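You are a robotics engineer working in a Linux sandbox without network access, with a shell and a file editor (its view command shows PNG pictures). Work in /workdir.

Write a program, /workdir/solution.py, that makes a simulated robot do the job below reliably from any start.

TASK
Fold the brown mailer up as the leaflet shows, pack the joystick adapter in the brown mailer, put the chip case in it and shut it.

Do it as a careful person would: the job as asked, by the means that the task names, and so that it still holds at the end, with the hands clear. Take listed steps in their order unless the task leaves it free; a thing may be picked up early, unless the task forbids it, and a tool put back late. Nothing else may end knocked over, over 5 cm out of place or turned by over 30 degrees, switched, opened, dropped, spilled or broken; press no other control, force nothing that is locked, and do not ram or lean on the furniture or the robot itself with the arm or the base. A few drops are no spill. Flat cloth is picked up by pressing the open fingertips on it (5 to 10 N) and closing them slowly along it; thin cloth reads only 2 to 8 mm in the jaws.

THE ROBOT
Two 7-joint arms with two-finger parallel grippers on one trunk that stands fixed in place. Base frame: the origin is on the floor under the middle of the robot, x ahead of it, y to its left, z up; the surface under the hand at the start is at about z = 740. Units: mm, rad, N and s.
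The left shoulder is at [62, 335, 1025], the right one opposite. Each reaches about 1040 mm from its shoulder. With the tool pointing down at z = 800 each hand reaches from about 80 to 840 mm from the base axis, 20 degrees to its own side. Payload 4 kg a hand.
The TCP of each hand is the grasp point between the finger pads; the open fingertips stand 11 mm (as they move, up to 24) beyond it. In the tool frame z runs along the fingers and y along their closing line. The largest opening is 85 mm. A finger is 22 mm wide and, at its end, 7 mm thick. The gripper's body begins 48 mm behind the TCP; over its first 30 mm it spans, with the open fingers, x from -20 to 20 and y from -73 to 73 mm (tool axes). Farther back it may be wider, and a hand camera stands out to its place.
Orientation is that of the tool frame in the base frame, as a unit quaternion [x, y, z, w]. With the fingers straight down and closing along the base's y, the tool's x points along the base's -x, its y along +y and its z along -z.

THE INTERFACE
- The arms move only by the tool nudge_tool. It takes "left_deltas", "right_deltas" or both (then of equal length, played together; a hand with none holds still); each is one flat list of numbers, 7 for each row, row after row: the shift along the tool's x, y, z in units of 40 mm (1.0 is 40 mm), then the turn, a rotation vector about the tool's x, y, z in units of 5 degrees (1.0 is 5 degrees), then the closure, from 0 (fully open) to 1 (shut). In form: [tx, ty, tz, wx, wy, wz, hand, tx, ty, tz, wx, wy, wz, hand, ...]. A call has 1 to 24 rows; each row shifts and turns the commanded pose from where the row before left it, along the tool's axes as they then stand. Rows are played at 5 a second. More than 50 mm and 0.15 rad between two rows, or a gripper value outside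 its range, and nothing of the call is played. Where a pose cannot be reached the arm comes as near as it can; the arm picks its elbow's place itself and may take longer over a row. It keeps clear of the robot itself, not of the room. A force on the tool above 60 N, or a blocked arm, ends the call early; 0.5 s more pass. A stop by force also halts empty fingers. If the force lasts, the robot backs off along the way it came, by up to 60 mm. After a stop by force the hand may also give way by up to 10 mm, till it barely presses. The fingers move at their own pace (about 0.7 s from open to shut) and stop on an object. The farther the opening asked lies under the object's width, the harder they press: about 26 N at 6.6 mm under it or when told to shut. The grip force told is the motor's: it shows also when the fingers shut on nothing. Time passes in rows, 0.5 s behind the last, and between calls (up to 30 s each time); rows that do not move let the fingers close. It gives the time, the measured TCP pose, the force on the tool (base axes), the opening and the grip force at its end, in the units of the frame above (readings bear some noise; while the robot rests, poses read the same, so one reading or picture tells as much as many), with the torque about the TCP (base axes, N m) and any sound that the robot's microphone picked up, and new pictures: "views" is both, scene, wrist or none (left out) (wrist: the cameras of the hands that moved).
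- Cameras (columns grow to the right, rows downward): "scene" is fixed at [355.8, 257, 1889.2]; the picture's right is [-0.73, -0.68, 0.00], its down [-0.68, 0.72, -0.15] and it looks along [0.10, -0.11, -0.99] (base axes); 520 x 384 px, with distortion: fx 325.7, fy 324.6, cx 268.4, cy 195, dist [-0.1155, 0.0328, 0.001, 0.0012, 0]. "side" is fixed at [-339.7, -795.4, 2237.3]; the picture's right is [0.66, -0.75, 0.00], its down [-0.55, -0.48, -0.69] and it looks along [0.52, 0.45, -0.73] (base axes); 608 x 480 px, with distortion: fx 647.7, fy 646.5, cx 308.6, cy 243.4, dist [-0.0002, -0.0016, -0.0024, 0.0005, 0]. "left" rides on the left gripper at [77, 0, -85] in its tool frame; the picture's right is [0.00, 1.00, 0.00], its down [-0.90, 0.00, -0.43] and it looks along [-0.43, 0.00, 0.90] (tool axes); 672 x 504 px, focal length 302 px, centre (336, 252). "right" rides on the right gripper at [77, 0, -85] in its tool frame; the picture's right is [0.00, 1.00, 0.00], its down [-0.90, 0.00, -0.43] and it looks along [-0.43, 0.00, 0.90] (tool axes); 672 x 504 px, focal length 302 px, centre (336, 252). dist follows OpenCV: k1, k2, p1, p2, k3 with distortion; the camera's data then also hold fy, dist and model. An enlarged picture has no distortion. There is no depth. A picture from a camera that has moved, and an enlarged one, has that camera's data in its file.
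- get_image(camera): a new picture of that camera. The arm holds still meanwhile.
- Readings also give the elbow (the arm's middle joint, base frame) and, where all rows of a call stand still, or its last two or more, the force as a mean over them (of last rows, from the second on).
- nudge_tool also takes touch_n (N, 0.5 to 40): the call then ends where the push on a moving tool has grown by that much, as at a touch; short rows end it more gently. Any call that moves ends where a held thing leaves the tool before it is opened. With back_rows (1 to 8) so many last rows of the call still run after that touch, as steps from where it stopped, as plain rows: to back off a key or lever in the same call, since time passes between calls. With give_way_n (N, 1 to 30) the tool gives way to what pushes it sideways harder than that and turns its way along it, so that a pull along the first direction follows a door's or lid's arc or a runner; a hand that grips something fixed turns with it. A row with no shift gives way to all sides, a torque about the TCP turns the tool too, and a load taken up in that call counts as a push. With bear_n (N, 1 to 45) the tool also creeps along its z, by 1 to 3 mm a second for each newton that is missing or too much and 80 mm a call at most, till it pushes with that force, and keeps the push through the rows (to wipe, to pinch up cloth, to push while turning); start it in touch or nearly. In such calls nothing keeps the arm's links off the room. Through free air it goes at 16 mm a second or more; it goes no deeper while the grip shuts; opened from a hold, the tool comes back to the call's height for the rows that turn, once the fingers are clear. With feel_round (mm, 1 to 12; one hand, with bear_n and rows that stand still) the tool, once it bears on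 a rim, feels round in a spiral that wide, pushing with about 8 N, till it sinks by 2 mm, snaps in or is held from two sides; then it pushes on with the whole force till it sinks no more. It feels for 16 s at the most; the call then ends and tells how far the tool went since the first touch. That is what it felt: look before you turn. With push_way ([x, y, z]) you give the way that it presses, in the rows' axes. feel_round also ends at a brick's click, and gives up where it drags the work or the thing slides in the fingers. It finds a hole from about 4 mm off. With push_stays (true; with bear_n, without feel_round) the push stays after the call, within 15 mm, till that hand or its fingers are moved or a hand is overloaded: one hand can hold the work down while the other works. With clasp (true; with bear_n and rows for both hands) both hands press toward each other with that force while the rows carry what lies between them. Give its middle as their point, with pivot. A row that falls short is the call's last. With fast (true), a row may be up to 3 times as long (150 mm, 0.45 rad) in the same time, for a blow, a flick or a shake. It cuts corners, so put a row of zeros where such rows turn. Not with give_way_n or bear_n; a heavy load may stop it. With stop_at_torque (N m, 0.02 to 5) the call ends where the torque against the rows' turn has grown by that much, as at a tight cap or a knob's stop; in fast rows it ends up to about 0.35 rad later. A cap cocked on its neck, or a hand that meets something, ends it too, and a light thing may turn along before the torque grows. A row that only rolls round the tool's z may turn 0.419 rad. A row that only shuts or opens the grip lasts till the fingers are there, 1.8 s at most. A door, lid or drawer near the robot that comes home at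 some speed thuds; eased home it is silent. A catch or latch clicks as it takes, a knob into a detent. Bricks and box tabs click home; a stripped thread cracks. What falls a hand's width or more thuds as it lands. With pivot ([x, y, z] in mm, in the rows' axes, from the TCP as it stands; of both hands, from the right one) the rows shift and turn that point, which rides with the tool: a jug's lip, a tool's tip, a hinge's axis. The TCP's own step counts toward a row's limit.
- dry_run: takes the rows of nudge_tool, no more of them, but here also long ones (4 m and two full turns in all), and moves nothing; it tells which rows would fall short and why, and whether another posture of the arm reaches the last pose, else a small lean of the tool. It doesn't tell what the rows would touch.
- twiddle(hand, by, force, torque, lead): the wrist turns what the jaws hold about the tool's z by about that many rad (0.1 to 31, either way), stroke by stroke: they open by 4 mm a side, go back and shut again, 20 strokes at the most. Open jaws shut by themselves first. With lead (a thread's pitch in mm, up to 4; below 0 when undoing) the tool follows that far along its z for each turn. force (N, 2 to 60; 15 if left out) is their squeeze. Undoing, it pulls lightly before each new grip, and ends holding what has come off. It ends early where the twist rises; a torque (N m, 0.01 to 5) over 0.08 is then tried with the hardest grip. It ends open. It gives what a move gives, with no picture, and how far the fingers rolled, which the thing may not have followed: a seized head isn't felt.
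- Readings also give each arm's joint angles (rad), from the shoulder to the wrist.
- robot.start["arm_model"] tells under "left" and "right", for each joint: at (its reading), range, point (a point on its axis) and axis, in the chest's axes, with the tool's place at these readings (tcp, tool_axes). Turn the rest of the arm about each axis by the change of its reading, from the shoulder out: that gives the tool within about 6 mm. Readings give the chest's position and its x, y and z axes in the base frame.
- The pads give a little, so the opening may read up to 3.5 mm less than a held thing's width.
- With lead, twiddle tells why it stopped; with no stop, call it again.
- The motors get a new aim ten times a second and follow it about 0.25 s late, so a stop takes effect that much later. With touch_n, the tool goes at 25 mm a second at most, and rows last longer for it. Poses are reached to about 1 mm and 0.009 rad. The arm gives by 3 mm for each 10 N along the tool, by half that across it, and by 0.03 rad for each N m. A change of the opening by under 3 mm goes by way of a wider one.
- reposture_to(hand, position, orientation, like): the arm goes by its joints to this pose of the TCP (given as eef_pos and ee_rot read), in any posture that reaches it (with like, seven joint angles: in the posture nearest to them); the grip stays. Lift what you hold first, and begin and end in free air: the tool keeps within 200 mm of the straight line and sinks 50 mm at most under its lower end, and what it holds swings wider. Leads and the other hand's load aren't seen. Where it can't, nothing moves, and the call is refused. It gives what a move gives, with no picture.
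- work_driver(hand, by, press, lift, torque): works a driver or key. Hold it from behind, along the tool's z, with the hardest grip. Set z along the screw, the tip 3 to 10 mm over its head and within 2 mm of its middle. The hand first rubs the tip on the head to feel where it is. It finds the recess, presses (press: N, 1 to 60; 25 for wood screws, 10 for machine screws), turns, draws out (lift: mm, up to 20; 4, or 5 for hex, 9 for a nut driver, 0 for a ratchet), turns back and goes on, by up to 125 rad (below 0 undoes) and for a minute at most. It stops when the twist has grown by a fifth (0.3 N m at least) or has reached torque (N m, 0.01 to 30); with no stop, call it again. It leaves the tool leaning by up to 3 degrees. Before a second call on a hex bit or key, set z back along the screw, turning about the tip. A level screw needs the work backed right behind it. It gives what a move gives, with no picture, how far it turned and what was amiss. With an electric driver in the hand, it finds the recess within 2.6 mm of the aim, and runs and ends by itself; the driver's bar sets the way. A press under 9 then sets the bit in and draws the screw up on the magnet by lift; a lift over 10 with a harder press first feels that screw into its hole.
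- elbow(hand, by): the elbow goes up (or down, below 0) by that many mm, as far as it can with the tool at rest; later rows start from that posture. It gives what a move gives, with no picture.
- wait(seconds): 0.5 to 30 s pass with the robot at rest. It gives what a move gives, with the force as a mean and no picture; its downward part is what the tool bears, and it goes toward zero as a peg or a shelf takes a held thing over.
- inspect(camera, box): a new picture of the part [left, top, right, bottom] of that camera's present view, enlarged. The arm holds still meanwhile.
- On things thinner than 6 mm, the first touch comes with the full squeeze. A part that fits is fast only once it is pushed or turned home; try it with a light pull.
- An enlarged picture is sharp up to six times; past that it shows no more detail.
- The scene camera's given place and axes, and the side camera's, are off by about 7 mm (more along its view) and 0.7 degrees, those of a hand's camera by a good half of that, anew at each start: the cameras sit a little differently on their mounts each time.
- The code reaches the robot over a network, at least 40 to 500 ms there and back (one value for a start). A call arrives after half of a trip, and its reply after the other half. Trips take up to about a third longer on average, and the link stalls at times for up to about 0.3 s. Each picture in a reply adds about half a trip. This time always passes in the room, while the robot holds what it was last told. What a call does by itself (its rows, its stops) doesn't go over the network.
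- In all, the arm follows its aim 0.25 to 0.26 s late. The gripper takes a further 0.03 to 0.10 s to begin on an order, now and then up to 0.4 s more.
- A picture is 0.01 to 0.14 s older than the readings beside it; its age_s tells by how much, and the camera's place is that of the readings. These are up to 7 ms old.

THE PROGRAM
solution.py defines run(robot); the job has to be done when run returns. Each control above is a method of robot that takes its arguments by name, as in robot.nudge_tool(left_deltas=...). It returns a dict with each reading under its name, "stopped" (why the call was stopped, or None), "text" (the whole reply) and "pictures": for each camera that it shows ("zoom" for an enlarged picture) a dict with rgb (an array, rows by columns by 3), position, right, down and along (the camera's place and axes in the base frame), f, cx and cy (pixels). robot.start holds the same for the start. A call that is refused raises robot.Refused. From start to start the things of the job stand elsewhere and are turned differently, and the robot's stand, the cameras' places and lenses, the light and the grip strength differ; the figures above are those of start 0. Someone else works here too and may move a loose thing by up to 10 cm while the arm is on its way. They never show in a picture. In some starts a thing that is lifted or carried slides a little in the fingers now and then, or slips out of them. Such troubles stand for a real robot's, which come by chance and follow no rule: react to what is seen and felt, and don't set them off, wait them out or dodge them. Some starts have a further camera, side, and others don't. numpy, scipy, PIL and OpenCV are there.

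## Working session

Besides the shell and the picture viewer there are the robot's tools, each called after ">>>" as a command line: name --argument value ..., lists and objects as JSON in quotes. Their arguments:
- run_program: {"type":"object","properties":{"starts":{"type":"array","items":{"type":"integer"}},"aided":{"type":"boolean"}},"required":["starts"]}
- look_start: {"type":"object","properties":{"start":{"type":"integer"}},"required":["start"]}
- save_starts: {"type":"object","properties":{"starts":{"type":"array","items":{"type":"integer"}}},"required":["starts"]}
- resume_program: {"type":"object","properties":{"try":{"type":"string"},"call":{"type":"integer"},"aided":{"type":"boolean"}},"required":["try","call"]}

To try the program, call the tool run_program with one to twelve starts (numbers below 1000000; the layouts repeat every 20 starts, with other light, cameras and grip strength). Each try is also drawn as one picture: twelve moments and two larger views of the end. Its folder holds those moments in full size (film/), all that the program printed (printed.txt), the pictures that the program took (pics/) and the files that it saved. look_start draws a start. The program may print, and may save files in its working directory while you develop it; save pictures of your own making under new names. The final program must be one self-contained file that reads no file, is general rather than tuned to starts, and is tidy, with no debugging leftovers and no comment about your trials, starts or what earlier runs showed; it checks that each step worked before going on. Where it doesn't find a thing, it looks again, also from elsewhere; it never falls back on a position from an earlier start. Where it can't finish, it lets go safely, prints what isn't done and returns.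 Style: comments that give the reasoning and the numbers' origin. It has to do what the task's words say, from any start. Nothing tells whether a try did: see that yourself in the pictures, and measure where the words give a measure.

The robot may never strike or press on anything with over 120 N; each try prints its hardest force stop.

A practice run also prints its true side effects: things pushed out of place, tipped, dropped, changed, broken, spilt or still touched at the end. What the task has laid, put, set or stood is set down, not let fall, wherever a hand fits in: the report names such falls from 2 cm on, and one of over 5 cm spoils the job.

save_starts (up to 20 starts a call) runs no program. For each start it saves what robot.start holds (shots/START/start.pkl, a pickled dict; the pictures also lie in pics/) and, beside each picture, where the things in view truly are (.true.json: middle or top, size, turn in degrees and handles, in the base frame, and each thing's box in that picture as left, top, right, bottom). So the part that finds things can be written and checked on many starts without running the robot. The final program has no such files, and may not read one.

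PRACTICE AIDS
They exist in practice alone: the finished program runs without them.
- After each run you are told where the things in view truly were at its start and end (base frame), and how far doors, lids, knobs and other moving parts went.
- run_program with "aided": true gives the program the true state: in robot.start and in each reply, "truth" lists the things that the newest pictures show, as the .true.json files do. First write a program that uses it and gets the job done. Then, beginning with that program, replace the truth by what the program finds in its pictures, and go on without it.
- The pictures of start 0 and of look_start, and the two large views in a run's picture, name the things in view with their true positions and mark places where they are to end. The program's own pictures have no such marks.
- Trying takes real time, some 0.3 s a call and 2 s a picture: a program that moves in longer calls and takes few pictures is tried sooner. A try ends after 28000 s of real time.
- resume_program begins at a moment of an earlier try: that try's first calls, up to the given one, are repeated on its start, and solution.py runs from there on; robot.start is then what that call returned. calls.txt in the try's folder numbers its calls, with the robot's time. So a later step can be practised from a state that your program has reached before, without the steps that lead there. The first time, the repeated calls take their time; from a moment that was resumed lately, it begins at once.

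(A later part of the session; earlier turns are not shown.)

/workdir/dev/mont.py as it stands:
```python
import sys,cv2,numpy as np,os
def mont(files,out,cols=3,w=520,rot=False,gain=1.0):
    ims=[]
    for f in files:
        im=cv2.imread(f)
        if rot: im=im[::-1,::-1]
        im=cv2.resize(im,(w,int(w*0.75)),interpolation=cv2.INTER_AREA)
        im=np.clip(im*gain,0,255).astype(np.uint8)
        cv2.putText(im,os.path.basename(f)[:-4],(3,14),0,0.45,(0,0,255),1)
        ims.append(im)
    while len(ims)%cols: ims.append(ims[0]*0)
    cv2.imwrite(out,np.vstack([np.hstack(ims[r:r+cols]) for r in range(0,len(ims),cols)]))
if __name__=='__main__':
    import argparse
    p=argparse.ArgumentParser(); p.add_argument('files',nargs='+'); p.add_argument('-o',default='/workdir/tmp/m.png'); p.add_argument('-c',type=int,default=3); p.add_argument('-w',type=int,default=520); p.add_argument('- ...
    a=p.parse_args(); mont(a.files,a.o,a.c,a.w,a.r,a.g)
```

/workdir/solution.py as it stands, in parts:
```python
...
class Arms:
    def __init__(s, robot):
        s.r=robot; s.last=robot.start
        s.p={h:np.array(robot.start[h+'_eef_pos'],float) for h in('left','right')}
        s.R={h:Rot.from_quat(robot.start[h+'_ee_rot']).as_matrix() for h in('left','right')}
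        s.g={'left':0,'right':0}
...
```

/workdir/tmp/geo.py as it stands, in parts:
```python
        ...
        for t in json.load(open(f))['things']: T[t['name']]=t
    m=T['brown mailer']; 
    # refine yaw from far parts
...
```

View /workdir/tmp/rect.png

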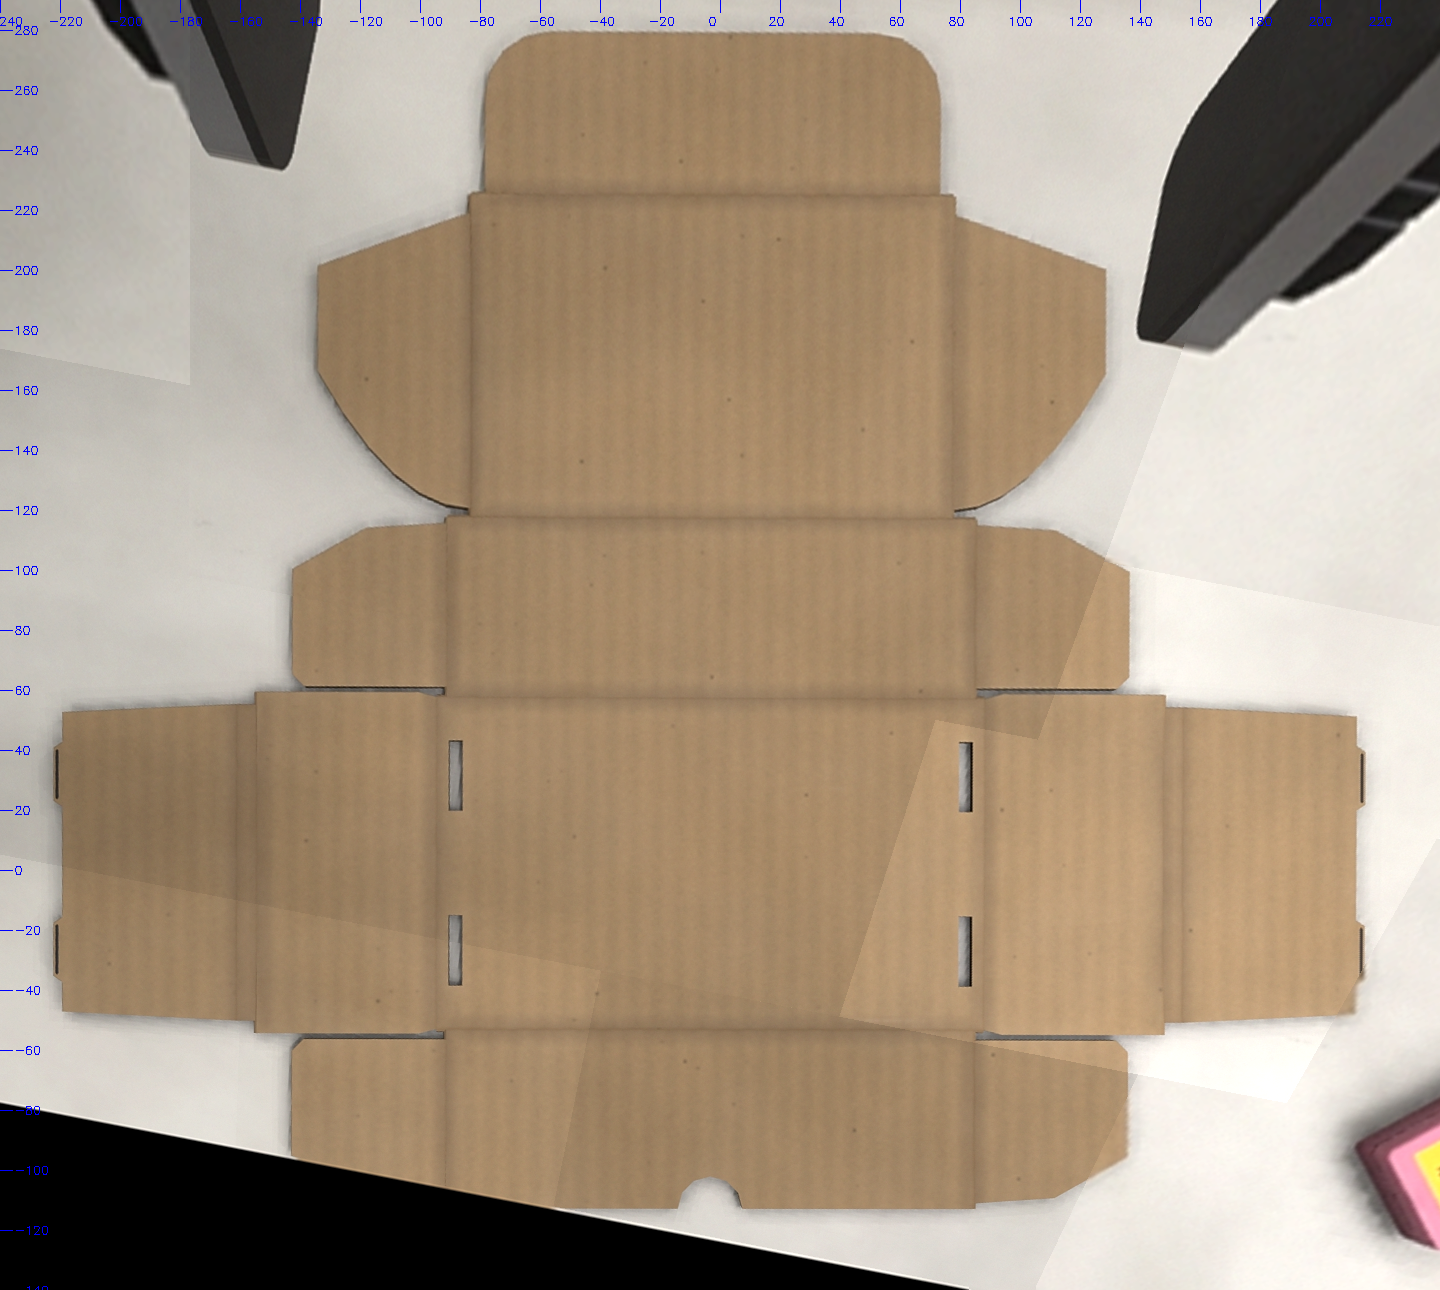

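```bash
cd /workdir
cat > dev/base1.py <<'EOF'
import numpy as np, cv2, json, pickle
from scipy.spatial.transform import Rotation as Rot
np.set_printoptions(precision=1,suppress=True,linewidth=200)
HANDS=('left','right')
def unit(v):
    v=np.array(v,float); return v/np.linalg.norm(v)
def tool(z, x):
    z=unit(z); x=np.array(x,float); x=unit(x-z*(x@z))
    return np.column_stack([x,np.cross(z,x),z])
def rz(deg): return Rot.from_euler('z',deg,degrees=True).as_matrix()
def rax(ax,deg): return Rot.from_rotvec(unit(ax)*np.radians(deg)).as_matrix()
def tipz(w): return 11+np.sqrt(57.5**2-(w/2-5.7)**2)-44.2
class Arms:
    def __init__(s, robot):
        s.r=robot; s.last=robot.start; s.p={}; s.R={}
        s.g={h:float(np.clip(1-robot.start[h+'_width']/85,0,1)) for h in HANDS}
        for h in HANDS:
            if s.g[h]>0.93: s.g[h]=1.0
        s.sync(); s.n=0
        s.O=np.zeros(3); s.F=np.eye(3)
    def frame(s,c,yaw): s.O=np.array([c[0],c[1],740.]); s.F=rz(yaw)
    def meas(s,h): return np.array(s.last[h+'_eef_pos'],float),Rot.from_quat(s.last[h+'_ee_rot']).as_matrix()
    def sync(s,hs=HANDS):
        for h in hs: s.p[h],s.R[h]=s.meas(h)
    def tip(s,h,L=24):
        p,R=s.meas(h); return s.F.T@(p+R[:,2]*L-s.O)
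    def force(s,h): return s.F.T@np.array(s.last[h+'_ft_force'])
    def rows(s,h,way,step,turn,L):
        out=[]; p,R,g=s.p[h],s.R[h],s.g[h]
        for w in way:
            R1=R if w[1] is None else s.F@w[1]; t1=s.O+s.F@np.array(w[0],float); t0=p+R[:,2]*L
            if len(w)>2 and w[2] is not None: g=w[2]
            rv=Rot.from_matrix(R.T@R1).as_rotvec()
            n=int(max(1,np.ceil(np.linalg.norm(t1-t0)/step-1e-6),np.ceil(np.linalg.norm(rv)/turn-1e-6)))
            if len(w)>3: n=w[3]
            for i in range(1,n+1):
                Rn=R@Rot.from_rotvec(rv/n).as_matrix(); pn=t0+(t1-t0)*i/n-Rn[:,2]*L
                out.append((list(R.T@(pn-p)/40)+list(np.degrees(rv/n)/5)+[g],pn,Rn,g)); p,R=pn,Rn
        return out
    def move(s,left=None,right=None,step=40,turn=0.14,L=24,views=None,sync=True,quiet=False,**kw):
        ways={h:w for h,w in(('left',left),('right',right)) if w is not None}
        if sync: s.sync(list(ways))
        rows={h:s.rows(h,w,step,turn,L) for h,w in ways.items()}
        n=max(map(len,rows.values()))
        for h,r in rows.items():
            r+= [([0]*6+[r[-1][3]],)+r[-1][1:]]*(n-len(r))
        for i in range(0,n,24):
            a={h+'_deltas':[float(x) for q in r[i:i+24] for x in q[0]] for h,r in rows.items()}
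            if views and i+24>=n: a['views']=views
            s.last=s.r.nudge_tool(**a,**kw); s.n+=1
            for h,r in rows.items(): _,s.p[h],s.R[h],s.g[h]=r[min(i+23,n-1)]
            if s.last['stopped']: s.sync(list(ways)); break
        if not quiet:
          for h in ways:
            er=np.degrees(Rot.from_matrix(s.meas(h)[1].T@rows[h][-1][2]).magnitude())
            print(f'#{s.n}',h[0],np.array(ways[h][-1][0],float),'->',s.tip(h,L),f'e{er:.1f} F',s.force(h),'w',s.last[h+'_width'],(s.last['stopped'] or '')[:90],s.last.get('sound',''))
        if views: s.show()
        return s.last
    def wait(s,t):
        s.last=s.r.wait(seconds=t); s.n+=1
        print(f'#{s.n} wait',*[(h[0],s.tip(h),s.force(h)) for h in HANDS])
    def look(s,cam='scene'):
        s.last=s.r.get_image(camera=cam); s.n+=1; s.show()
    def show(s):
        T=s.last.get('truth') or []
        o=[]
        for t in T:
            if t['name']=='brown mailer': o.append(f"M{s.F.T@(np.array(t['centre'])-s.O)} y{t['yaw']} t{t['tilt']}")
            if 'now' in t and abs(t['now'])>0.5: o.append(''.join(w[0] for w in t['name'].split()[2:])+f"={t['now']:.0f}")
        print('   T',f"{s.last['time_s']}s",' '.join(sorted(o)))
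    def post(s,h,p,R,like=None,L=24):
        Rb=s.F@R; pb=s.O+s.F@np.array(p,float)-Rb[:,2]*L
        kw={} if like is None else {'like':list(map(float,like))}
        s.last=s.r.reposture_to(hand=h,position=list(map(float,pb)),orientation=list(map(float,Rot.from_matrix(Rb).as_quat())),**kw); s.n+=1
        s.sync([h]); print(f'#{s.n} post',h,s.tip(h,L),np.array(s.last[h+'_joint angles']).round(2).tolist())
D=(0,0,-1)
EOF
cat dev/base1.py > solution.py; cat >> solution.py <<'EOF'
def run(robot):
    a=Arms(robot); a.frame((478,65),-79)
    RL=tool((0.4,0,-1),(-1,0,0)); RR=tool(D,(1,0,0))
    a.post('right',(240,0,200),RR)
    a.post('left',(-40,0,200),RL)
    a.move(left=[((-40,0,20),RL,1)],right=[((240,0,20),RR,1)],views='both')
    a.move(left=[((-40,0,-5),RL)],touch_n=3,step=2)
    a.move(left=[(a.tip('left'),RL,1,3)],bear_n=15,push_stays=True)
    print(a.last['text'])
    a.move(right=[((240,0,-5),RR)],touch_n=2,step=2)
    a.wait(0.5)
    z=a.tip('right')[2]
    a.move(right=[((240,0,z+0.7),RR)])
    a.wait(0.5)
    a.move(right=[((215,0,z+0.7),RR)],touch_n=3,step=2,views='both')
    a.wait(0.5)
    p=a.tip('right')
    a.move(right=[((p[0]-1,0,5),RR)],step=1,views='both')
    a.move(right=[((p[0]-4,0,15),RR)],step=2,views='both')
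    a.move(right=[((p[0]-10,0,30),RR)],step=3,views='both')
EOF
cat > dev/last.sh <<'EOF'
d=$(ls -d /workdir/runs/* | tail -1); echo $d; cat $d/printed.txt
EOF
```

```text
(no output)
```

>>> run_program --starts '[16]' --aided true

```text
start 16: the program ran to its end; ended at 37 s after 14 calls; force stops 0; side effects: mailer is still touched; mailer right inner is still touched; picture: runs/005_start16/film.png
truly, at the start (base frame, mm): brown mailer middle [478.0, 65.0, 741.0], turned -79.0 degrees; joystick adapter middle [417.0, 369.0, 748.0], turned 88.0 degrees; brown mailer inside top [482.0, 66.0, 743.0], turned -79.0 degrees; chip case middle [435.0, -211.0, 748.0], turned 39.0 degrees; brown mailer right wall top middle [508.0, -90.0, 741.0], turned to 0.0 degrees (shut 90.0, open 0.0); brown mailer right inner wall middle [514.0, -123.0, 741.0], turned to 0.0 degrees (shut 90.0, open 0.0); brown mailer right outer wall middle [501.0, -57.0, 741.0], turned to -0.0 degrees (shut 90.0, open 0.0); brown mailer right back ear middle [584.0, -32.0, 741.0], turned to 0.0 degrees (shut 90.0, open 0.0); brown mailer left inner wall middle [442.0, 253.0, 741.0], turned to 0.0 degrees (shut 90.0, open 0.0); brown mailer right front ear middle [415.0, -64.0, 741.0], turned to -0.0 degrees (shut 90.0, open 0.0); brown mailer left back ear middle [540.0, 194.0, 741.0], turned to 0.0 degrees (shut 90.0, open 0.0); brown mailer left wall top middle [448.0, 220.0, 741.0], turned to 0.0 degrees (shut 90.0, open 0.0); brown mailer left lid wing middle [628.0, 200.0, 741.0], turned to 0.0 degrees (shut 90.0, open 0.0); brown mailer left outer wall middle [455.0, 187.0, 741.0], turned to -0.0 degrees (shut 90.0, open 0.0); brown mailer right lid wing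 middle [668.0, -5.0, 741.0], turned to 0.0 degrees (shut 90.0, open 0.0); brown mailer back wall middle [564.0, 81.0, 741.0], turned to -0.0 degrees (shut 90.0, open 0.0)
truly, at the end (base frame, mm): brown mailer middle [479.0, 64.0, 741.0], turned -79.0 degrees; joystick adapter middle [417.0, 369.0, 748.0], turned 88.0 degrees; brown mailer inside top [483.0, 65.0, 743.0], turned -79.0 degrees; chip case middle [435.0, -211.0, 748.0], turned 39.0 degrees; brown mailer right inner wall middle [514.0, -119.0, 758.0], turned to 14.9 degrees (shut 90.0, open 0.0); brown mailer left outer wall middle [455.0, 186.0, 741.0], turned to 0.0 degrees (shut 90.0, open 0.0); brown mailer right wall top middle [509.0, -91.0, 742.0], turned to 14.5 degrees (shut 90.0, open 0.0); brown mailer front wall middle [394.0, 48.0, 742.0], turned to 0.0 degrees (shut 90.0, open 0.0); brown mailer back wall middle [564.0, 81.0, 741.0], turned to 0.0 degrees (shut 90.0, open 0.0); brown mailer left front ear middle [373.0, 161.0, 742.0], turned to 0.0 degrees (shut 90.0, open 0.0); brown mailer left back ear middle [541.0, 193.0, 742.0], turned to 0.0 degrees (shut 90.0, open 0.0); brown mailer left wall top middle [449.0, 219.0, 742.0], turned to -0.0 degrees (shut 90.0, open 0.0); brown mailer right outer wall middle [502.0, -57.0, 741.0], turned to -0.0 degrees (shut 90.0, open 0.0); brown mailer left inner wall middle [442.0, 252.0, 742.0], turned to -0.0 degrees (shut 90.0, open 0.0); brown mailer right front ear middle [417.0, -65.0, 742.0], turned to 0.0 degrees (shut 90.0, open 0.0); brown mailer right back ear middle [585.0, -32.0, 742.0], turned to 0.0 degrees (shut 90.0, open 0.0)
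truly, parts that move: brown mailer right wall top turns from 90 (shut) to 0 (open) degrees: 0 at the start, 0 to 14.5 on the way, 14.5 at the end; brown mailer right inner wall turns from 90 (shut) to 0 (open) degrees: 0 at the start, 0 to 14.9 on the way, 14.9 at the end; brown mailer right outer wall turns from 90 (shut) to 0 (open) degrees: -0 at the start, -0 to 2.8 on the way, -0 at the end; brown mailer right back ear turns from 90 (shut) to 0 (open) degrees: 0 at the start, 0 to 0 on the way, 0 at the end; brown mailer left inner wall turns from 90 (shut) to 0 (open) degrees: 0 at the start, 0 to 0 on the way, -0 at the end; brown mailer right front ear turns from 90 (shut) to 0 (open) degrees: -0 at the start, -0 to -0 on the way, 0 at the end; brown mailer left back ear turns from 90 (shut) to 0 (open) degrees: 0 at the start, 0 to 0 on the way, 0 at the end; brown mailer left wall top turns from 90 (shut) to 0 (open) degrees: 0 at the start, 0 to 0 on the way, -0 at the end
-0.47, 0.87, -1.74]
#3 l [-40.   0.  20.] -> [-41.   -0.4  19.3] e0.2 F [-0.3  0.6  0.2] w 0.0  
#3 r [240.   0.  20.] -> [239.8  -0.   19.8] e0.2 F [ 0.2 -0.4  0.8] w 0.0  
   T 17.1s M[0. 0. 1.] y-79.0 t0
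#4 l [-40.   0.  -5.] -> [-40.   -0.5   6.9] e0.4 F [-0.5  0.5  1.1] w 0.0 stopped in row 9 (left hand): the force on the tool changed by as much as was asked; the c 
#5 l [-40.   -0.5   6.9] -> [-39.2   0.2   6.2] e0.3 F [-5.7 -3.2 16.9] w 0.0  
time_s: 21.1
left_eef_pos: [469.1, 112.3, 768.5]
left_ee_rot: [0.626, 0.756, -0.122, 0.146]
left_ft_force: [-4.2, 5.0, 16.9]
left_still pressing with: 15
left_moment: [0.16, 0.1, -0.03]
left_width: 0.0
left_grip_force: 35.1
left_joint angles: [0.131, 0.726, -0.182, 2.009, -0.747, 0.333, -1.316]
left_elbow: [338.7, 301.5, 1339.1]
right_eef_pos: [523.8, -170.2, 784.6]
right_ee_rot: [0.771, -0.637, 0.001, -0.001]
right_ft_force: [0.3, -0.6, -0.1]
right_moment: [-0.02, 0.01, 0.0]
right_width: 0.0
right_grip_force: 35.4
right_joint angles: [0.763, 0.843, 0.709, 1.707, -0.695, 0.86, -1.127]
right_elbow: [294.5, -116.5, 1302.3]
left joints allow a turn about the tool's z of: [6.283, -2.094]
chest position: [-0.4, 0.0, 1024.8]
chest axes: [[1.0, 0.0, 0.0003], [0.0, 1.0, 0.0], [-0.0003, 0.0, 1.0]]
#6 r [240.   0.  -5.] -> [239.2  -0.5  -0.1] e0.1 F [-0.9 -1.3 -1.5] w 0.0 stopped in row 12 (right hand): the force on the tool changed by as much as was asked; the 
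#7 wait ('l', array([-38.9,   0.3,   6.2]), array([-4.7, -2.8, 13.6])) ('r', array([239.9,   0.4,   0. ]), array([-0.6, -0.1, -0.2]))
#8 r [240.    0.    0.7] -> [239.8   0.3   0. ] e0.2 F [-0.6 -0.8 -0.1] w 0.0  
#9 wait ('l', array([-38.9,   0.4,   6.2]), array([-5.9, -3.1, 14.2])) ('r', array([239.7,  -0.1,   0.4]), array([-0.1,  0.4, -1.1]))
#10 r [215.    0.    0.7] -> [231.9  -0.2   0.4] e0.3 F [ 0.9  0.7 -0.9] w 0.0 stopped in row 7 (right hand): the force on the tool changed by as much as was asked; the  
   T 29.4s M[1.2 0.8 1. ] y-79.0 t0
#11 wait ('l', array([-38.8,   0.4,   6.2]), array([-5.1, -2.2, 14.3])) ('r', array([231.9,  -0.4,   0.5]), array([ 0.6, -0.2,  0.3]))
#12 r [230.9   0.    5. ] -> [231.8  -0.4   4.7] e0.5 F [ 2.8 -0.7 -0.5] w 0.0  
   T 32.5s M[1.2 0.8 1. ] y-79.0 t0 row=2
#13 r [227.9   0.   15. ] -> [230.7  -0.5  15.2] e0.2 F [ 6.6 -0.5  0.9] w 0.0  
   T 34.5s M[1.2 0.8 1. ] y-79.0 t0 riw=4 row=3 rwt=4
#14 r [221.9   0.   30. ] -> [224.2   0.1  31.5] e0.3 F [ 7.9 -1.8  2.6] w 0.0  
   T 36.5s M[1.2 0.8 1. ] y-79.0 t0 riw=15 rwt=14
```

```bash
cd /workdir; cat dev/base1.py > solution.py; cat >> solution.py <<'EOF'
def run(robot):
    a=Arms(robot); a.frame((478,65),-79)
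    RL=tool((0.6,0,-1),(-1,0,0)); RR=tool(D,(1,0,0))
    a.post('right',(40,-135,150),RR)
    a.post('left',(-70,35,150),RL)
    a.move(left=[((-70,35,15),RL,1)],right=[((40,-135,10),RR,1)])
    a.move(left=[((-70,35,9),RL)],step=3)
    a.move(left=[(a.tip('left'),RL,1,4)],bear_n=20,push_stays=True)
    a.move(right=[((40,-135,0.7),RR)],step=3)
    a.move(right=[((40,-115,0.7),RR)],touch_n=3,step=2,views='scene')
    # finger half thickness 7.5 along v
    def on(phi,r=59.):
        return (40,-56.5-r*np.cos(np.radians(phi))-7.5,0.7+r*np.sin(np.radians(phi))-min(phi/10,8))
    a.move(right=[(on(p),RR) for p in range(3,31,3)],step=5,views='scene')
    a.wait(1)
    a.move(right=[(on(30,70),RR)],step=5,views='scene')
    a.move(right=[((40,-130,2),RR),((40,-123,0.7),RR)]+[(on(p),RR) for p in range(3,61,3)],step=8,views='scene')
    a.wait(1)
    a.move(right=[((40,-130,40),RR)],step=5,views='scene')
    a.move(right=[((40,-130,15),RR)]+[(on(p),RR) for p in range(20,91,5)],step=8,views='scene')
    a.wait(1)
    a.move(right=[((40,-130,40),RR)],step=5,views='scene')
    a.move(right=[((40,-130,25),RR)]+[(on(p),RR) for p in range(40,91,5)]+[((40,-56.5-7.5+25,43),RR)],step=8,views='scene')
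    a.wait(1)
    a.move(right=[((40,-130,40),RR)],step=5,views='scene')
    a.move(right=[((40,-56.5-7.5+10,45),RR),((40,-56.5-7.5+25,43),RR),((40,-56.5-7.5+43,27),RR)],step=8,views='scene')
    a.wait(1)
    a.move(right=[((40,-50,60),RR),((40,-130,60),RR)],step=8,views='scene')
    a.wait(10); a.look()
    a.wait(30); a.look()
    a.wait(30); a.look()
EOF
```

```text
(no output)
```

>>> run_program --starts '[16]' --aided true

```text
start 16: the program crashed; ended at 83 s after 25 calls; force stops 0; side effects: mailer is still touched; picture: runs/006_start16/film.png
truly, at the start (base frame, mm): brown mailer middle [478.0, 65.0, 741.0], turned -79.0 degrees; joystick adapter middle [417.0, 369.0, 748.0], turned 88.0 degrees; brown mailer inside top [482.0, 66.0, 743.0], turned -79.0 degrees; chip case middle [435.0, -211.0, 748.0], turned 39.0 degrees; brown mailer right wall top middle [508.0, -90.0, 741.0], turned to 0.0 degrees (shut 90.0, open 0.0); brown mailer right inner wall middle [514.0, -123.0, 741.0], turned to 0.0 degrees (shut 90.0, open 0.0); brown mailer right outer wall middle [501.0, -57.0, 741.0], turned to -0.0 degrees (shut 90.0, open 0.0); brown mailer right back ear middle [584.0, -32.0, 741.0], turned to 0.0 degrees (shut 90.0, open 0.0); brown mailer left inner wall middle [442.0, 253.0, 741.0], turned to 0.0 degrees (shut 90.0, open 0.0); brown mailer right front ear middle [415.0, -64.0, 741.0], turned to -0.0 degrees (shut 90.0, open 0.0); brown mailer left back ear middle [540.0, 194.0, 741.0], turned to 0.0 degrees (shut 90.0, open 0.0); brown mailer left wall top middle [448.0, 220.0, 741.0], turned to 0.0 degrees (shut 90.0, open 0.0); brown mailer left lid wing middle [628.0, 200.0, 741.0], turned to 0.0 degrees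 (shut 90.0, open 0.0); brown mailer left outer wall middle [455.0, 187.0, 741.0], turned to -0.0 degrees (shut 90.0, open 0.0); brown mailer right lid wing middle [668.0, -5.0, 741.0], turned to 0.0 degrees (shut 90.0, open 0.0); brown mailer back wall middle [564.0, 81.0, 741.0], turned to -0.0 degrees (shut 90.0, open 0.0)
truly, at the end (base frame, mm): brown mailer middle [480.0, 61.0, 741.0], turned -79.0 degrees; joystick adapter middle [417.0, 369.0, 748.0], turned 88.0 degrees; brown mailer inside top [484.0, 62.0, 743.0], turned -79.0 degrees; chip case middle [435.0, -211.0, 748.0], turned 39.0 degrees; brown mailer left outer wall middle [457.0, 183.0, 742.0], turned to 0.1 degrees (shut 90.0, open 0.0); brown mailer left back ear middle [543.0, 190.0, 742.0], turned to 0.1 degrees (shut 90.0, open 0.0); brown mailer left wall top middle [451.0, 216.0, 742.0], turned to -0.0 degrees (shut 90.0, open 0.0); brown mailer back wall middle [566.0, 77.0, 741.0], turned to 0.0 degrees (shut 90.0, open 0.0); brown mailer front wall middle [395.0, 45.0, 742.0], turned to -0.0 degrees (shut 90.0, open 0.0); brown mailer left inner wall middle [445.0, 249.0, 742.0], turned to -0.0 degrees (shut 90.0, open 0.0); brown mailer right front ear middle [417.0, -68.0, 742.0], turned to -0.0 degrees (shut 90.0, open 0.0); brown mailer left front ear middle [375.0, 158.0, 741.0], turned to 0.0 degrees (shut 90.0, open 0.0); brown mailer left lid wing middle [631.0, 196.0, 742.0], turned to 0.0 degrees (shut 90.0, open 0.0); brown mailer lid middle [650.0, 93.0, 742.0], turned to -0.0 degrees (shut 90.0, open 0.0); brown mailer right outer wall middle [503.0, -61.0, 742.0], turned to 0.0 degrees (shut 90.0, open 0.0); brown mailer right wall top middle [509.0, -94.0, 742.0],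 turned to -0.0 degrees (shut 90.0, open 0.0)
truly, parts that move: brown mailer right wall top turns from 90 (shut) to 0 (open) degrees: 0 at the start, 0 to 0 on the way, -0 at the end; brown mailer right inner wall turns from 90 (shut) to 0 (open) degrees: 0 at the start, 0 to 0 on the way, 0 at the end; brown mailer right outer wall turns from 90 (shut) to 0 (open) degrees: -0 at the start, -0 to 0.1 on the way, 0 at the end; brown mailer right back ear turns from 90 (shut) to 0 (open) degrees: 0 at the start, 0 to 0 on the way, 0 at the end; brown mailer left inner wall turns from 90 (shut) to 0 (open) degrees: 0 at the start, 0 to 0 on the way, -0 at the end; brown mailer right front ear turns from 90 (shut) to 0 (open) degrees: -0 at the start, -0 to -0 on the way, -0 at the end; brown mailer left back ear turns from 90 (shut) to 0 (open) degrees: 0 at the start, 0 to 0.1 on the way, 0.1 at the end; brown mailer left wall top turns from 90 (shut) to 0 (open) degrees: 0 at the start, 0 to 0 on the way, -0 at the end
ay([-67. ,  36.8,   8.3]), array([-6.3, -2.2, 19.8])) ('r', array([  40.8, -114.1,   26. ]), array([-0.7, -1.1, -0.9]))
#10 r [  40.  -124.6   32.7] -> [  40.  -125.    32.6] e0.3 F [ 0.2 -0.4  0.5] w 0.2  
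   T 32.0s M[3.3 1.4 1. ] y-79.0 t0
#12 r [ 40.  -93.5  45.8] -> [ 40.2 -93.1  45.8] e0.4 F [-0.3  0.1  0.5] w 0.2  
   T 38.4s M[3.3 1.4 1. ] y-79.0 t0
#13 wait ('l', array([-66.4,  37. ,   8.1]), array([-6.4, -1.3, 19.5])) ('r', array([ 40.1, -93.4,  46. ]), array([ 0.9,  0.9, -0.1]))
#14 r [  40. -130.   40.] -> [  39.4 -130.4   39.8] e0.4 F [-0.8  0.2 -0.2] w 0.2  
   T 42.4s M[3.3 1.4 1. ] y-79.0 t0
#15 r [ 40.  -64.   51.7] -> [ 40.5 -63.3  52.1] e0.3 F [0.7 1.  0.2] w 0.2  
   T 47.1s M[3.3 1.4 1. ] y-79.0 t0
#16 wait ('l', array([-66.2,  37.3,   8. ]), array([-4.9, -0.9, 18.7])) ('r', array([ 40.4, -63.6,  52.1]), array([-0.9, -0. ,  0.4]))
#17 r [  40. -130.   40.] -> [  41.  -129.7   39.1] e0.3 F [ 0.  -0.8  0.5] w 0.2  
   T 52.3s M[3.3 1.4 1. ] y-79.0 t0
#18 r [ 40. -39.  43.] -> [ 39.3 -39.5  42.1] e0.5 F [0.4 0.4 0.1] w 0.2  
   T 56.8s M[3.3 1.4 1. ] y-79.0 t0
#19 wait ('l', array([-65.8,  37.4,   8. ]), array([-3.7, -2. , 19.8])) ('r', array([ 39.3, -39.4,  42.5]), array([-0.1,  0. , -0.3]))
#20 r [  40. -130.   40.] -> [  40.8 -130.5   41.2] e0.3 F [-1.  -0.5 -0.3] w 0.2  
   T 63.0s M[4.3 1.2 1. ] y-79.0 t0
#21 r [ 40. -21.  27.] -> [ 40.  -21.3  26.4] e0.2 F [ 0.2 -0.4  0.5] w 0.2  
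   T 66.9s M[4.3 1.2 1. ] y-79.0 t0
#22 wait ('l', array([-65.6,  37.5,   8. ]), array([-4.9, -1.9, 18.8])) ('r', array([ 39.8, -21.6,  26.5]), array([ 0.4, -0.2, -0.5]))
#23 r [  40. -130.   60.] -> [  40.6 -129.1   61.1] e0.3 F [ 0.4 -0.4 -0.2] w 0.2  
   T 72.5s M[4.3 1.2 1. ] y-79.0 t0
#24 wait ('l', array([-65.2,  37.5,   7.9]), array([-4. , -1.2, 20.8])) ('r', array([  40.6, -129.1,   61. ]), array([0.5, 0.4, 0.3]))
Traceback (most recent call last):
  File "solution.py", line 105, in run
    a.wait(10); a.look()
                ~~~~~~^^
  File "solution.py", line 63, in look
    s.last=s.r.get_image(camera=cam); s.n+=1; s.show()
                                              ~~~~~~^^
  File "solution.py", line 70, in show
    print('   T',f"{s.last['time_s']}s",' '.join(sorted(o)))
                    ~~~~~~^^^^^^^^^^
KeyError: 'time_s'
```

```bash
cd /workdir; sh dev/last.sh | cut -c1-170 | head -40
```

```text
/workdir/runs/006_start16
#1 post right [  40.2 -134.9  150.1] [1.33, 0.52, 0.72, 1.75, -0.39, 1.03, -1.84]
#2 post left [-70.5  34.8 150. ] [-0.16, 0.48, -0.29, 1.9, -0.61, 0.71, -1.4]
#3 l [-70.  35.  15.] -> [-69.1  35.2  15.5] e0.2 F [-0.4 -0.3  0.7] w 0.2  
#3 r [  40. -135.   10.] -> [  38.7 -135.     9.3] e0.3 F [-0.7  0.7  0.6] w 0.2  
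#4 l [-70.  35.   9.] -> [-70.8  35.8   8.8] e0.3 F [-0.2 -0.2  0.6] w 0.2  
#5 l [-70.8  35.8   8.8] -> [-67.5  36.6   8.2] e0.4 F [-7.7 -3.4 19.8] w 0.2  
#6 r [  40.  -135.     0.7] -> [  41.1 -135.1    1.1] e0.2 F [-0.3  0.3 -0.6] w 0.2  
#7 r [  40.  -115.     0.7] -> [  39.  -122.3    2.2] e0.4 F [-0.2  0.2  0.3] w 0.2 stopped in row 10 (right hand): the force on the tool changed by as much as was asked;
   T 26.3s M[2.2 0.6 1. ] y-79.0 t0
#8 r [  40.  -115.1   27.2] -> [  40.8 -113.9   26.3] e0.2 F [0.2 0.5 0.5] w 0.2  
   T 29.0s M[2.2 0.6 1. ] y-79.0 t0
#9 wait ('l', array([-67. ,  36.8,   8.3]), array([-6.3, -2.2, 19.8])) ('r', array([  40.8, -114.1,   26. ]), array([-0.7, -1.1, -0.9]))
#10 r [  40.  -124.6   32.7] -> [  40.  -125.    32.6] e0.3 F [ 0.2 -0.4  0.5] w 0.2  
   T 32.0s M[3.3 1.4 1. ] y-79.0 t0
#12 r [ 40.  -93.5  45.8] -> [ 40.2 -93.1  45.8] e0.4 F [-0.3  0.1  0.5] w 0.2  
   T 38.4s M[3.3 1.4 1. ] y-79.0 t0
#13 wait ('l', array([-66.4,  37. ,   8.1]), array([-6.4, -1.3, 19.5])) ('r', array([ 40.1, -93.4,  46. ]), array([ 0.9,  0.9, -0.1]))
#14 r [  40. -130.   40.] -> [  39.4 -130.4   39.8] e0.4 F [-0.8  0.2 -0.2] w 0.2  
   T 42.4s M[3.3 1.4 1. ] y-79.0 t0
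#15 r [ 40.  -64.   51.7] -> [ 40.5 -63.3  52.1] e0.3 F [0.7 1.  0.2] w 0.2  
   T 47.1s M[3.3 1.4 1. ] y-79.0 t0
#16 wait ('l', array([-66.2,  37.3,   8. ]), array([-4.9, -0.9, 18.7])) ('r', array([ 40.4, -63.6,  52.1]), array([-0.9, -0. ,  0.4]))
#17 r [  40. -130.   40.] -> [  41.  -129.7   39.1] e0.3 F [ 0.  -0.8  0.5] w 0.2  
   T 52.3s M[3.3 1.4 1. ] y-79.0 t0
#18 r [ 40. -39.  43.] -> [ 39.3 -39.5  42.1] e0.5 F [0.4 0.4 0.1] w 0.2  
   T 56.8s M[3.3 1.4 1. ] y-79.0 t0
#19 wait ('l', array([-65.8,  37.4,   8. ]), array([-3.7, -2. , 19.8])) ('r', array([ 39.3, -39.4,  42.5]), array([-0.1,  0. , -0.3]))
#20 r [  40. -130.   40.] -> [  40.8 -130.5   41.2] e0.3 F [-1.  -0.5 -0.3] w 0.2  
   T 63.0s M[4.3 1.2 1. ] y-79.0 t0
#21 r [ 40. -21.  27.] -> [ 40.  -21.3  26.4] e0.2 F [ 0.2 -0.4  0.5] w 0.2  
   T 66.9s M[4.3 1.2 1. ] y-79.0 t0
#22 wait ('l', array([-65.6,  37.5,   8. ]), array([-4.9, -1.9, 18.8])) ('r', array([ 39.8, -21.6,  26.5]), array([ 0.4, -0.2, -0.5]))
#23 r [  40. -130.   60.] -> [  40.6 -129.1   61.1] e0.3 F [ 0.4 -0.4 -0.2] w 0.2  
   T 72.5s M[4.3 1.2 1. ] y-79.0 t0
#24 wait ('l', array([-65.2,  37.5,   7.9]), array([-4. , -1.2, 20.8])) ('r', array([  40.6, -129.1,   61. ]), array([0.5, 0.4, 0.3]))
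Traceback (most recent call last):
```

```bash
cd /workdir; sed -i "s/print('   T',f\"{s.last\['time_s'\]}s\"/print('   T',f\"{s.last.get('time_s')}s\"/; s/s.last=s.r.get_image(camera=cam); s.n+=1; s.show()/s.last={**s.last,**s.r.get_image(camera=cam)}; s.n+=1; s.show()/" dev/base1.py
sed -i "s/print(f'#{s.n} wait',\*\[(h\[0\],s.tip(h),s.force(h)) for h in HANDS\])/print(f'#{s.n} wait',*[f'{h[0]} {s.tip(h)} F{s.force(h)}' for h in HANDS])/" dev/base1.py
cat dev/base1.py > solution.py; cat >> solution.py <<'EOF'
def run(robot):
    a=Arms(robot); a.frame((478,65),-79)
    RL=tool((0.4,0,-1),(-1,0,0)); RR=tool(D,(1,0,0))
    a.post('right',(40,-135,150),RR)
    a.post('left',(-70,35,150),RL)
    a.move(left=[((-70,35,15),RL,1)],right=[((40,-135,10),RR,1)])
    a.move(left=[((-70,35,8),RL)],step=3)
    a.move(left=[(a.tip('left'),RL,1,4)],bear_n=20,push_stays=True,push_way=list(RL.T@D))
    a.move(right=[((40,-127,3),RR)],step=3)
    a.move(right=[((40,-123.5,1),RR,1,6)],bear_n=1.5)
    a.move(right=[(a.tip('right'),RR,1,3)],bear_n=4,push_way=list(RR.T@(0,1,0)),views='scene')
    p=a.tip('right')
    def on(phi,r=59.):
        return (40,-56.5-r*np.cos(np.radians(phi))-7,0.7+r*np.sin(np.radians(phi))-min(phi/10,8))
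    a.move(right=[(p+np.array(on(f))-on(0),RR) for f in range(3,31,3)],step=5,views='scene',bear_n=4,push_way=list(RR.T@(0,1,0)))
    a.wait(1)
    a.move(right=[(on(30,70),RR)],step=5,views='scene')
    a.move(right=[((40,-130,3),RR)])
    a.move(right=[((40,-123.5,1),RR,1,6)],bear_n=1.5)
    a.move(right=[(a.tip('right'),RR,1,3)],bear_n=4,push_way=list(RR.T@(0,1,0)),views='scene')
    a.move(right=[(on(p,57),RR) for p in range(15,61,3)],step=8,views='scene')
    a.wait(1)
    a.move(right=[((40,-130,40),RR)],step=5,views='scene')
    a.move(right=[((40,-130,15),RR)]+[(on(p,57),RR) for p in range(20,91,5)],step=8,views='scene')
    a.wait(1)
    a.move(right=[((40,-130,40),RR)],step=5,views='scene')
    a.move(right=[((40,-130,25),RR)]+[(on(p,57),RR) for p in range(40,91,5)]+[((40,-56.5-7.5+25,43),RR)],step=8,views='scene')
    a.wait(1)
    a.move(right=[((40,-130,40),RR)],step=5,views='scene')
    a.move(right=[((40,-56.5-7.5+10,45),RR),((40,-56.5-7.5+25,43),RR),((40,-56.5-7.5+43,27),RR)],step=8,views='scene')
    a.wait(1)
    a.move(right=[((40,-50,60),RR),((40,-130,60),RR)],step=8,views='scene')
    a.wait(10); a.look()
    a.wait(30); a.look()
    a.wait(30); a.look()
EOF
```

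```text
(no output)
```

>>> run_program --starts '[16]' --aided true

```text
start 16: the program ran to its end; ended at 148 s after 32 calls; force stops 0; side effects: mailer is still touched; picture: runs/007_start16/film.png
truly, at the start (base frame, mm): brown mailer middle [478.0, 65.0, 741.0], turned -79.0 degrees; joystick adapter middle [417.0, 369.0, 748.0], turned 88.0 degrees; brown mailer inside top [482.0, 66.0, 743.0], turned -79.0 degrees; chip case middle [435.0, -211.0, 748.0], turned 39.0 degrees; brown mailer right wall top middle [508.0, -90.0, 741.0], turned to 0.0 degrees (shut 90.0, open 0.0); brown mailer right inner wall middle [514.0, -123.0, 741.0], turned to 0.0 degrees (shut 90.0, open 0.0); brown mailer right outer wall middle [501.0, -57.0, 741.0], turned to -0.0 degrees (shut 90.0, open 0.0); brown mailer right back ear middle [584.0, -32.0, 741.0], turned to 0.0 degrees (shut 90.0, open 0.0); brown mailer left inner wall middle [442.0, 253.0, 741.0], turned to 0.0 degrees (shut 90.0, open 0.0); brown mailer right front ear middle [415.0, -64.0, 741.0], turned to -0.0 degrees (shut 90.0, open 0.0); brown mailer left back ear middle [540.0, 194.0, 741.0], turned to 0.0 degrees (shut 90.0, open 0.0); brown mailer left wall top middle [448.0, 220.0, 741.0], turned to 0.0 degrees (shut 90.0, open 0.0); brown mailer left lid wing middle [628.0, 200.0, 741.0], turned to 0.0 degrees (shut 90.0, open 0.0); brown mailer left outer wall middle [455.0, 187.0, 741.0], turned to -0.0 degrees (shut 90.0, open 0.0); brown mailer right lid wing middle [668.0, -5.0, 741.0], turned to 0.0 degrees (shut 90.0, open 0.0); brown mailer back wall middle [564.0, 81.0, 741.0], turned to -0.0 degrees (shut 90.0, open 0.0)
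truly, at the end (base frame, mm): brown mailer middle [480.0, 64.0, 741.0], turned -78.0 degrees; joystick adapter middle [417.0, 369.0, 748.0], turned 88.0 degrees; brown mailer inside top [484.0, 65.0, 743.0], turned -78.0 degrees; chip case middle [435.0, -211.0, 748.0], turned 39.0 degrees; brown mailer left outer wall middle [456.0, 185.0, 742.0], turned to 0.1 degrees (shut 90.0, open 0.0); brown mailer left back ear middle [542.0, 194.0, 742.0], turned to 0.1 degrees (shut 90.0, open 0.0); brown mailer left wall top middle [449.0, 219.0, 742.0], turned to -0.0 degrees (shut 90.0, open 0.0); brown mailer back wall middle [566.0, 81.0, 741.0], turned to 0.0 degrees (shut 90.0, open 0.0); brown mailer front wall middle [396.0, 47.0, 742.0], turned to 1.1 degrees (shut 90.0, open 0.0); brown mailer right front ear middle [419.0, -66.0, 742.0], turned to -0.0 degrees (shut 90.0, open 0.0); brown mailer left inner wall middle [442.0, 251.0, 742.0], turned to -0.0 degrees (shut 90.0, open 0.0); brown mailer left front ear middle [374.0, 159.0, 742.0], turned to -0.0 degrees (shut 90.0, open 0.0); brown mailer left lid wing middle [629.0, 201.0, 741.0], turned to 0.0 degrees (shut 90.0, open 0.0); brown mailer lid middle [650.0, 98.0, 742.0], turned to -0.0 degrees (shut 90.0, open 0.0); brown mailer right outer wall middle [505.0, -58.0, 742.0], turned to -0.0 degrees (shut 90.0, open 0.0); brown mailer right wall top middle [512.0, -91.0, 742.0], turned to -0.0 degrees (shut 90.0, open 0.0)
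truly, parts that move: brown mailer right wall top turns from 90 (shut) to 0 (open) degrees: 0 at the start, 0 to 0 on the way, -0 at the end; brown mailer right inner wall turns from 90 (shut) to 0 (open) degrees: 0 at the start, 0 to 0 on the way, 0 at the end; brown mailer right outer wall turns from 90 (shut) to 0 (open) degrees: -0 at the start, -0 to -0 on the way, -0 at the end; brown mailer right back ear turns from 90 (shut) to 0 (open) degrees: 0 at the start, 0 to 0 on the way, -0 at the end; brown mailer left inner wall turns from 90 (shut) to 0 (open) degrees: 0 at the start, 0 to 0 on the way, -0 at the end; brown mailer right front ear turns from 90 (shut) to 0 (open) degrees: -0 at the start, -0 to -0 on the way, -0 at the end; brown mailer left back ear turns from 90 (shut) to 0 (open) degrees: 0 at the start, 0 to 0.1 on the way, 0.1 at the end; brown mailer left wall top turns from 90 (shut) to 0 (open) degrees: 0 at the start, 0 to 0 on the way, -0 at the end
 -3.3  5. ] w 0.2  
#8 r [  39.7 -125.    -0.2] -> [  39.7 -124.9   -0.3] e0.3 F [ 0.8 -3.3  6.1] w 0.2  
   T 26.1s M[0. 0. 1.] y-79.0 t0
#9 r [  39.7 -117.    26.2] -> [  40.8 -100.6   25. ] e0.6 F [-0.2 -0.1 -0.6] w 0.2  
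   T 28.9s M[1.2 0.8 1. ] y-79.0 t0
#10 wait l [-69.   35.4   6.4] F[-3.  -4.4 20.6] r [  40.6 -100.9   24.8] F[-0.6 -0.5  0.4]
#11 r [  40.  -124.1   32.7] -> [  39.7 -124.9   33.2] e0.4 F [ 0.8 -0.5 -0.8] w 0.2  
   T 32.3s M[1.2 0.8 1. ] y-79.0 t0
#12 r [  40. -130.    3.] -> [  39.3 -129.6    2. ] e0.2 F [-0.4  0.4  0.3] w 0.2  
#13 r [  40.  -123.5    1. ] -> [  39.2 -124.5   -0.1] e0.3 F [ 0.2 -1.3  2.9] w 0.2  
#14 r [  39.2 -124.5   -0.1] -> [  39.8 -122.3   -0.2] e0.2 F [-0.2 -1.5  3.6] w 0.2  
   T 36.3s M[1.2 0.8 1. ] y-79.0 t0
#15 r [ 40.  -92.   44.1] -> [ 40.2 -91.3  43.8] e0.2 F [-0.6 -0.6  0.3] w 0.2  
   T 40.5s M[1.4 1.8 1. ] y-78.0 t0 fw=1
#16 wait l [-68.7  35.4   6.3] F[-2.2 -3.5 20.3] r [ 39.9 -91.6  43.6] F[-1.  -0.1 -0.5]
#17 r [  40. -130.   40.] -> [  40.4 -129.7   40.3] e0.2 F [0.3 0.4 0.5] w 0.2  
   T 44.5s M[1.4 1.8 1. ] y-78.0 t0 fw=1
#18 r [ 40.  -63.5  49.7] -> [ 39.  -63.7  49.4] e0.6 F [0.6 0.4 0.2] w 0.2  
   T 49.2s M[1.4 1.8 1. ] y-78.0 t0 fw=1
#19 wait l [-68.7  35.6   6.3] F[-2.3 -2.8 19. ] r [ 38.9 -63.9  49.5] F[ 0.2  0.7 -0.2]
#20 r [  40. -130.   40.] -> [  40.5 -129.4   39.6] e0.3 F [ 0.6 -0.5  0. ] w 0.2  
   T 54.4s M[1.4 1.8 1. ] y-78.0 t0 fw=1
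#21 r [ 40. -39.  43.] -> [ 40.1 -39.4  42.6] e0.3 F [-0.2  0.4 -0.1] w 0.2  
   T 59.2s M[1.4 1.8 1. ] y-78.0 t0 fw=1
#22 wait l [-68.6  35.6   6.3] F[-2.  -2.4 19.7] r [ 40.1 -39.1  43.8] F[ 0.9  0.  -0.4]
#23 r [  40. -130.   40.] -> [  39.6 -130.4   39.7] e0.4 F [ 0.  -0.4  0.7] w 0.2  
   T 65.4s M[1.4 1.8 1. ] y-78.0 t0 fw=1
#24 r [ 40. -21.  27.] -> [ 40.6 -21.2  27. ] e0.2 F [0.3 0.1 0.5] w 0.2  
   T 69.3s M[1.4 1.8 1. ] y-78.0 t0 fw=1
#25 wait l [-68.6  35.7   6.3] F[-1.7 -3.6 18.8] r [ 40.5 -21.5  27.3] F[ 0.1 -0.3 -0.6]
#26 r [  40. -130.   60.] -> [  40.9 -129.8   58.4] e0.4 F [-0.9 -0.6  0.9] w 0.2  
   T 74.9s M[1.4 1.8 1. ] y-78.0 t0 fw=1
#27 wait l [-68.4  35.9   6.3] F[-0.5 -3.1 19.7] r [  40.9 -129.6   58.5] F[ 0.  -0.4  0.3]
   T 85.6s M[1.4 1.8 1. ] y-78.0 t0 fw=1
#29 wait l [-68.3  36.4   6.3] F[-1.3 -2.2 20.2] r [  40.9 -129.6   58.5] F[-0.6  0.3  0.2]
   T 116.5s M[1.4 1.8 1. ] y-78.0 t0 fw=1
#31 wait l [-68.2  36.6   6.3] F[-1.3 -1.9 18.7] r [  40.9 -129.6   58.5] F[ 0.1 -1.4  0.5]
   T 147.3s M[1.4 1.8 1. ] y-78.0 t0 fw=1
```

```bash
cd /workdir; sh dev/last.sh | cut -c1-150 | head -24
```

```text
/workdir/runs/007_start16
#1 post right [  40.  -135.2  150. ] [1.32, 0.52, 0.71, 1.74, -0.39, 1.03, -1.85]
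#2 post left [-70.2  35.1 150.1] [0.17, 0.45, 0.01, 1.83, -0.51, 0.8, -1.58]
#3 l [-70.  35.  15.] -> [-69.7  35.4  15.2] e0.4 F [-0.3 -0.5  1. ] w 0.0  
#3 r [  40. -135.   10.] -> [  39.4 -134.2    9.7] e0.3 F [-0.3  0.5  0.4] w 0.2  
#4 l [-70.  35.   8.] -> [-69.9  34.8   8. ] e0.5 F [-1.2  0.5  0.4] w 0.0  
#5 l [-69.9  34.8   8. ] -> [-69.3  35.    6.4] e0.2 F [-2.8 -4.5 21.7] w 0.0  
#6 r [  40. -127.    3.] -> [  40.4 -126.9    3.4] e0.3 F [-0.5  0.5  0.8] w 0.2  
#7 r [  40.  -123.5    1. ] -> [  39.7 -125.    -0.2] e0.5 F [-0.5 -3.3  5. ] w 0.2  
#8 r [  39.7 -125.    -0.2] -> [  39.7 -124.9   -0.3] e0.3 F [ 0.8 -3.3  6.1] w 0.2  
   T 26.1s M[0. 0. 1.] y-79.0 t0
#9 r [  39.7 -117.    26.2] -> [  40.8 -100.6   25. ] e0.6 F [-0.2 -0.1 -0.6] w 0.2  
   T 28.9s M[1.2 0.8 1. ] y-79.0 t0
#10 wait l [-69.   35.4   6.4] F[-3.  -4.4 20.6] r [  40.6 -100.9   24.8] F[-0.6 -0.5  0.4]
#11 r [  40.  -124.1   32.7] -> [  39.7 -124.9   33.2] e0.4 F [ 0.8 -0.5 -0.8] w 0.2  
   T 32.3s M[1.2 0.8 1. ] y-79.0 t0
#12 r [  40. -130.    3.] -> [  39.3 -129.6    2. ] e0.2 F [-0.4  0.4  0.3] w 0.2  
#13 r [  40.  -123.5    1. ] -> [  39.2 -124.5   -0.1] e0.3 F [ 0.2 -1.3  2.9] w 0.2  
#14 r [  39.2 -124.5   -0.1] -> [  39.8 -122.3   -0.2] e0.2 F [-0.2 -1.5  3.6] w 0.2  
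   T 36.3s M[1.2 0.8 1. ] y-79.0 t0
#15 r [ 40.  -92.   44.1] -> [ 40.2 -91.3  43.8] e0.2 F [-0.6 -0.6  0.3] w 0.2  
   T 40.5s M[1.4 1.8 1. ] y-78.0 t0 fw=1
#16 wait l [-68.7  35.4   6.3] F[-2.2 -3.5 20.3] r [ 39.9 -91.6  43.6] F[-1.  -0.1 -0.5]
#17 r [  40. -130.   40.] -> [  40.4 -129.7   40.3] e0.2 F [0.3 0.4 0.5] w 0.2  
```

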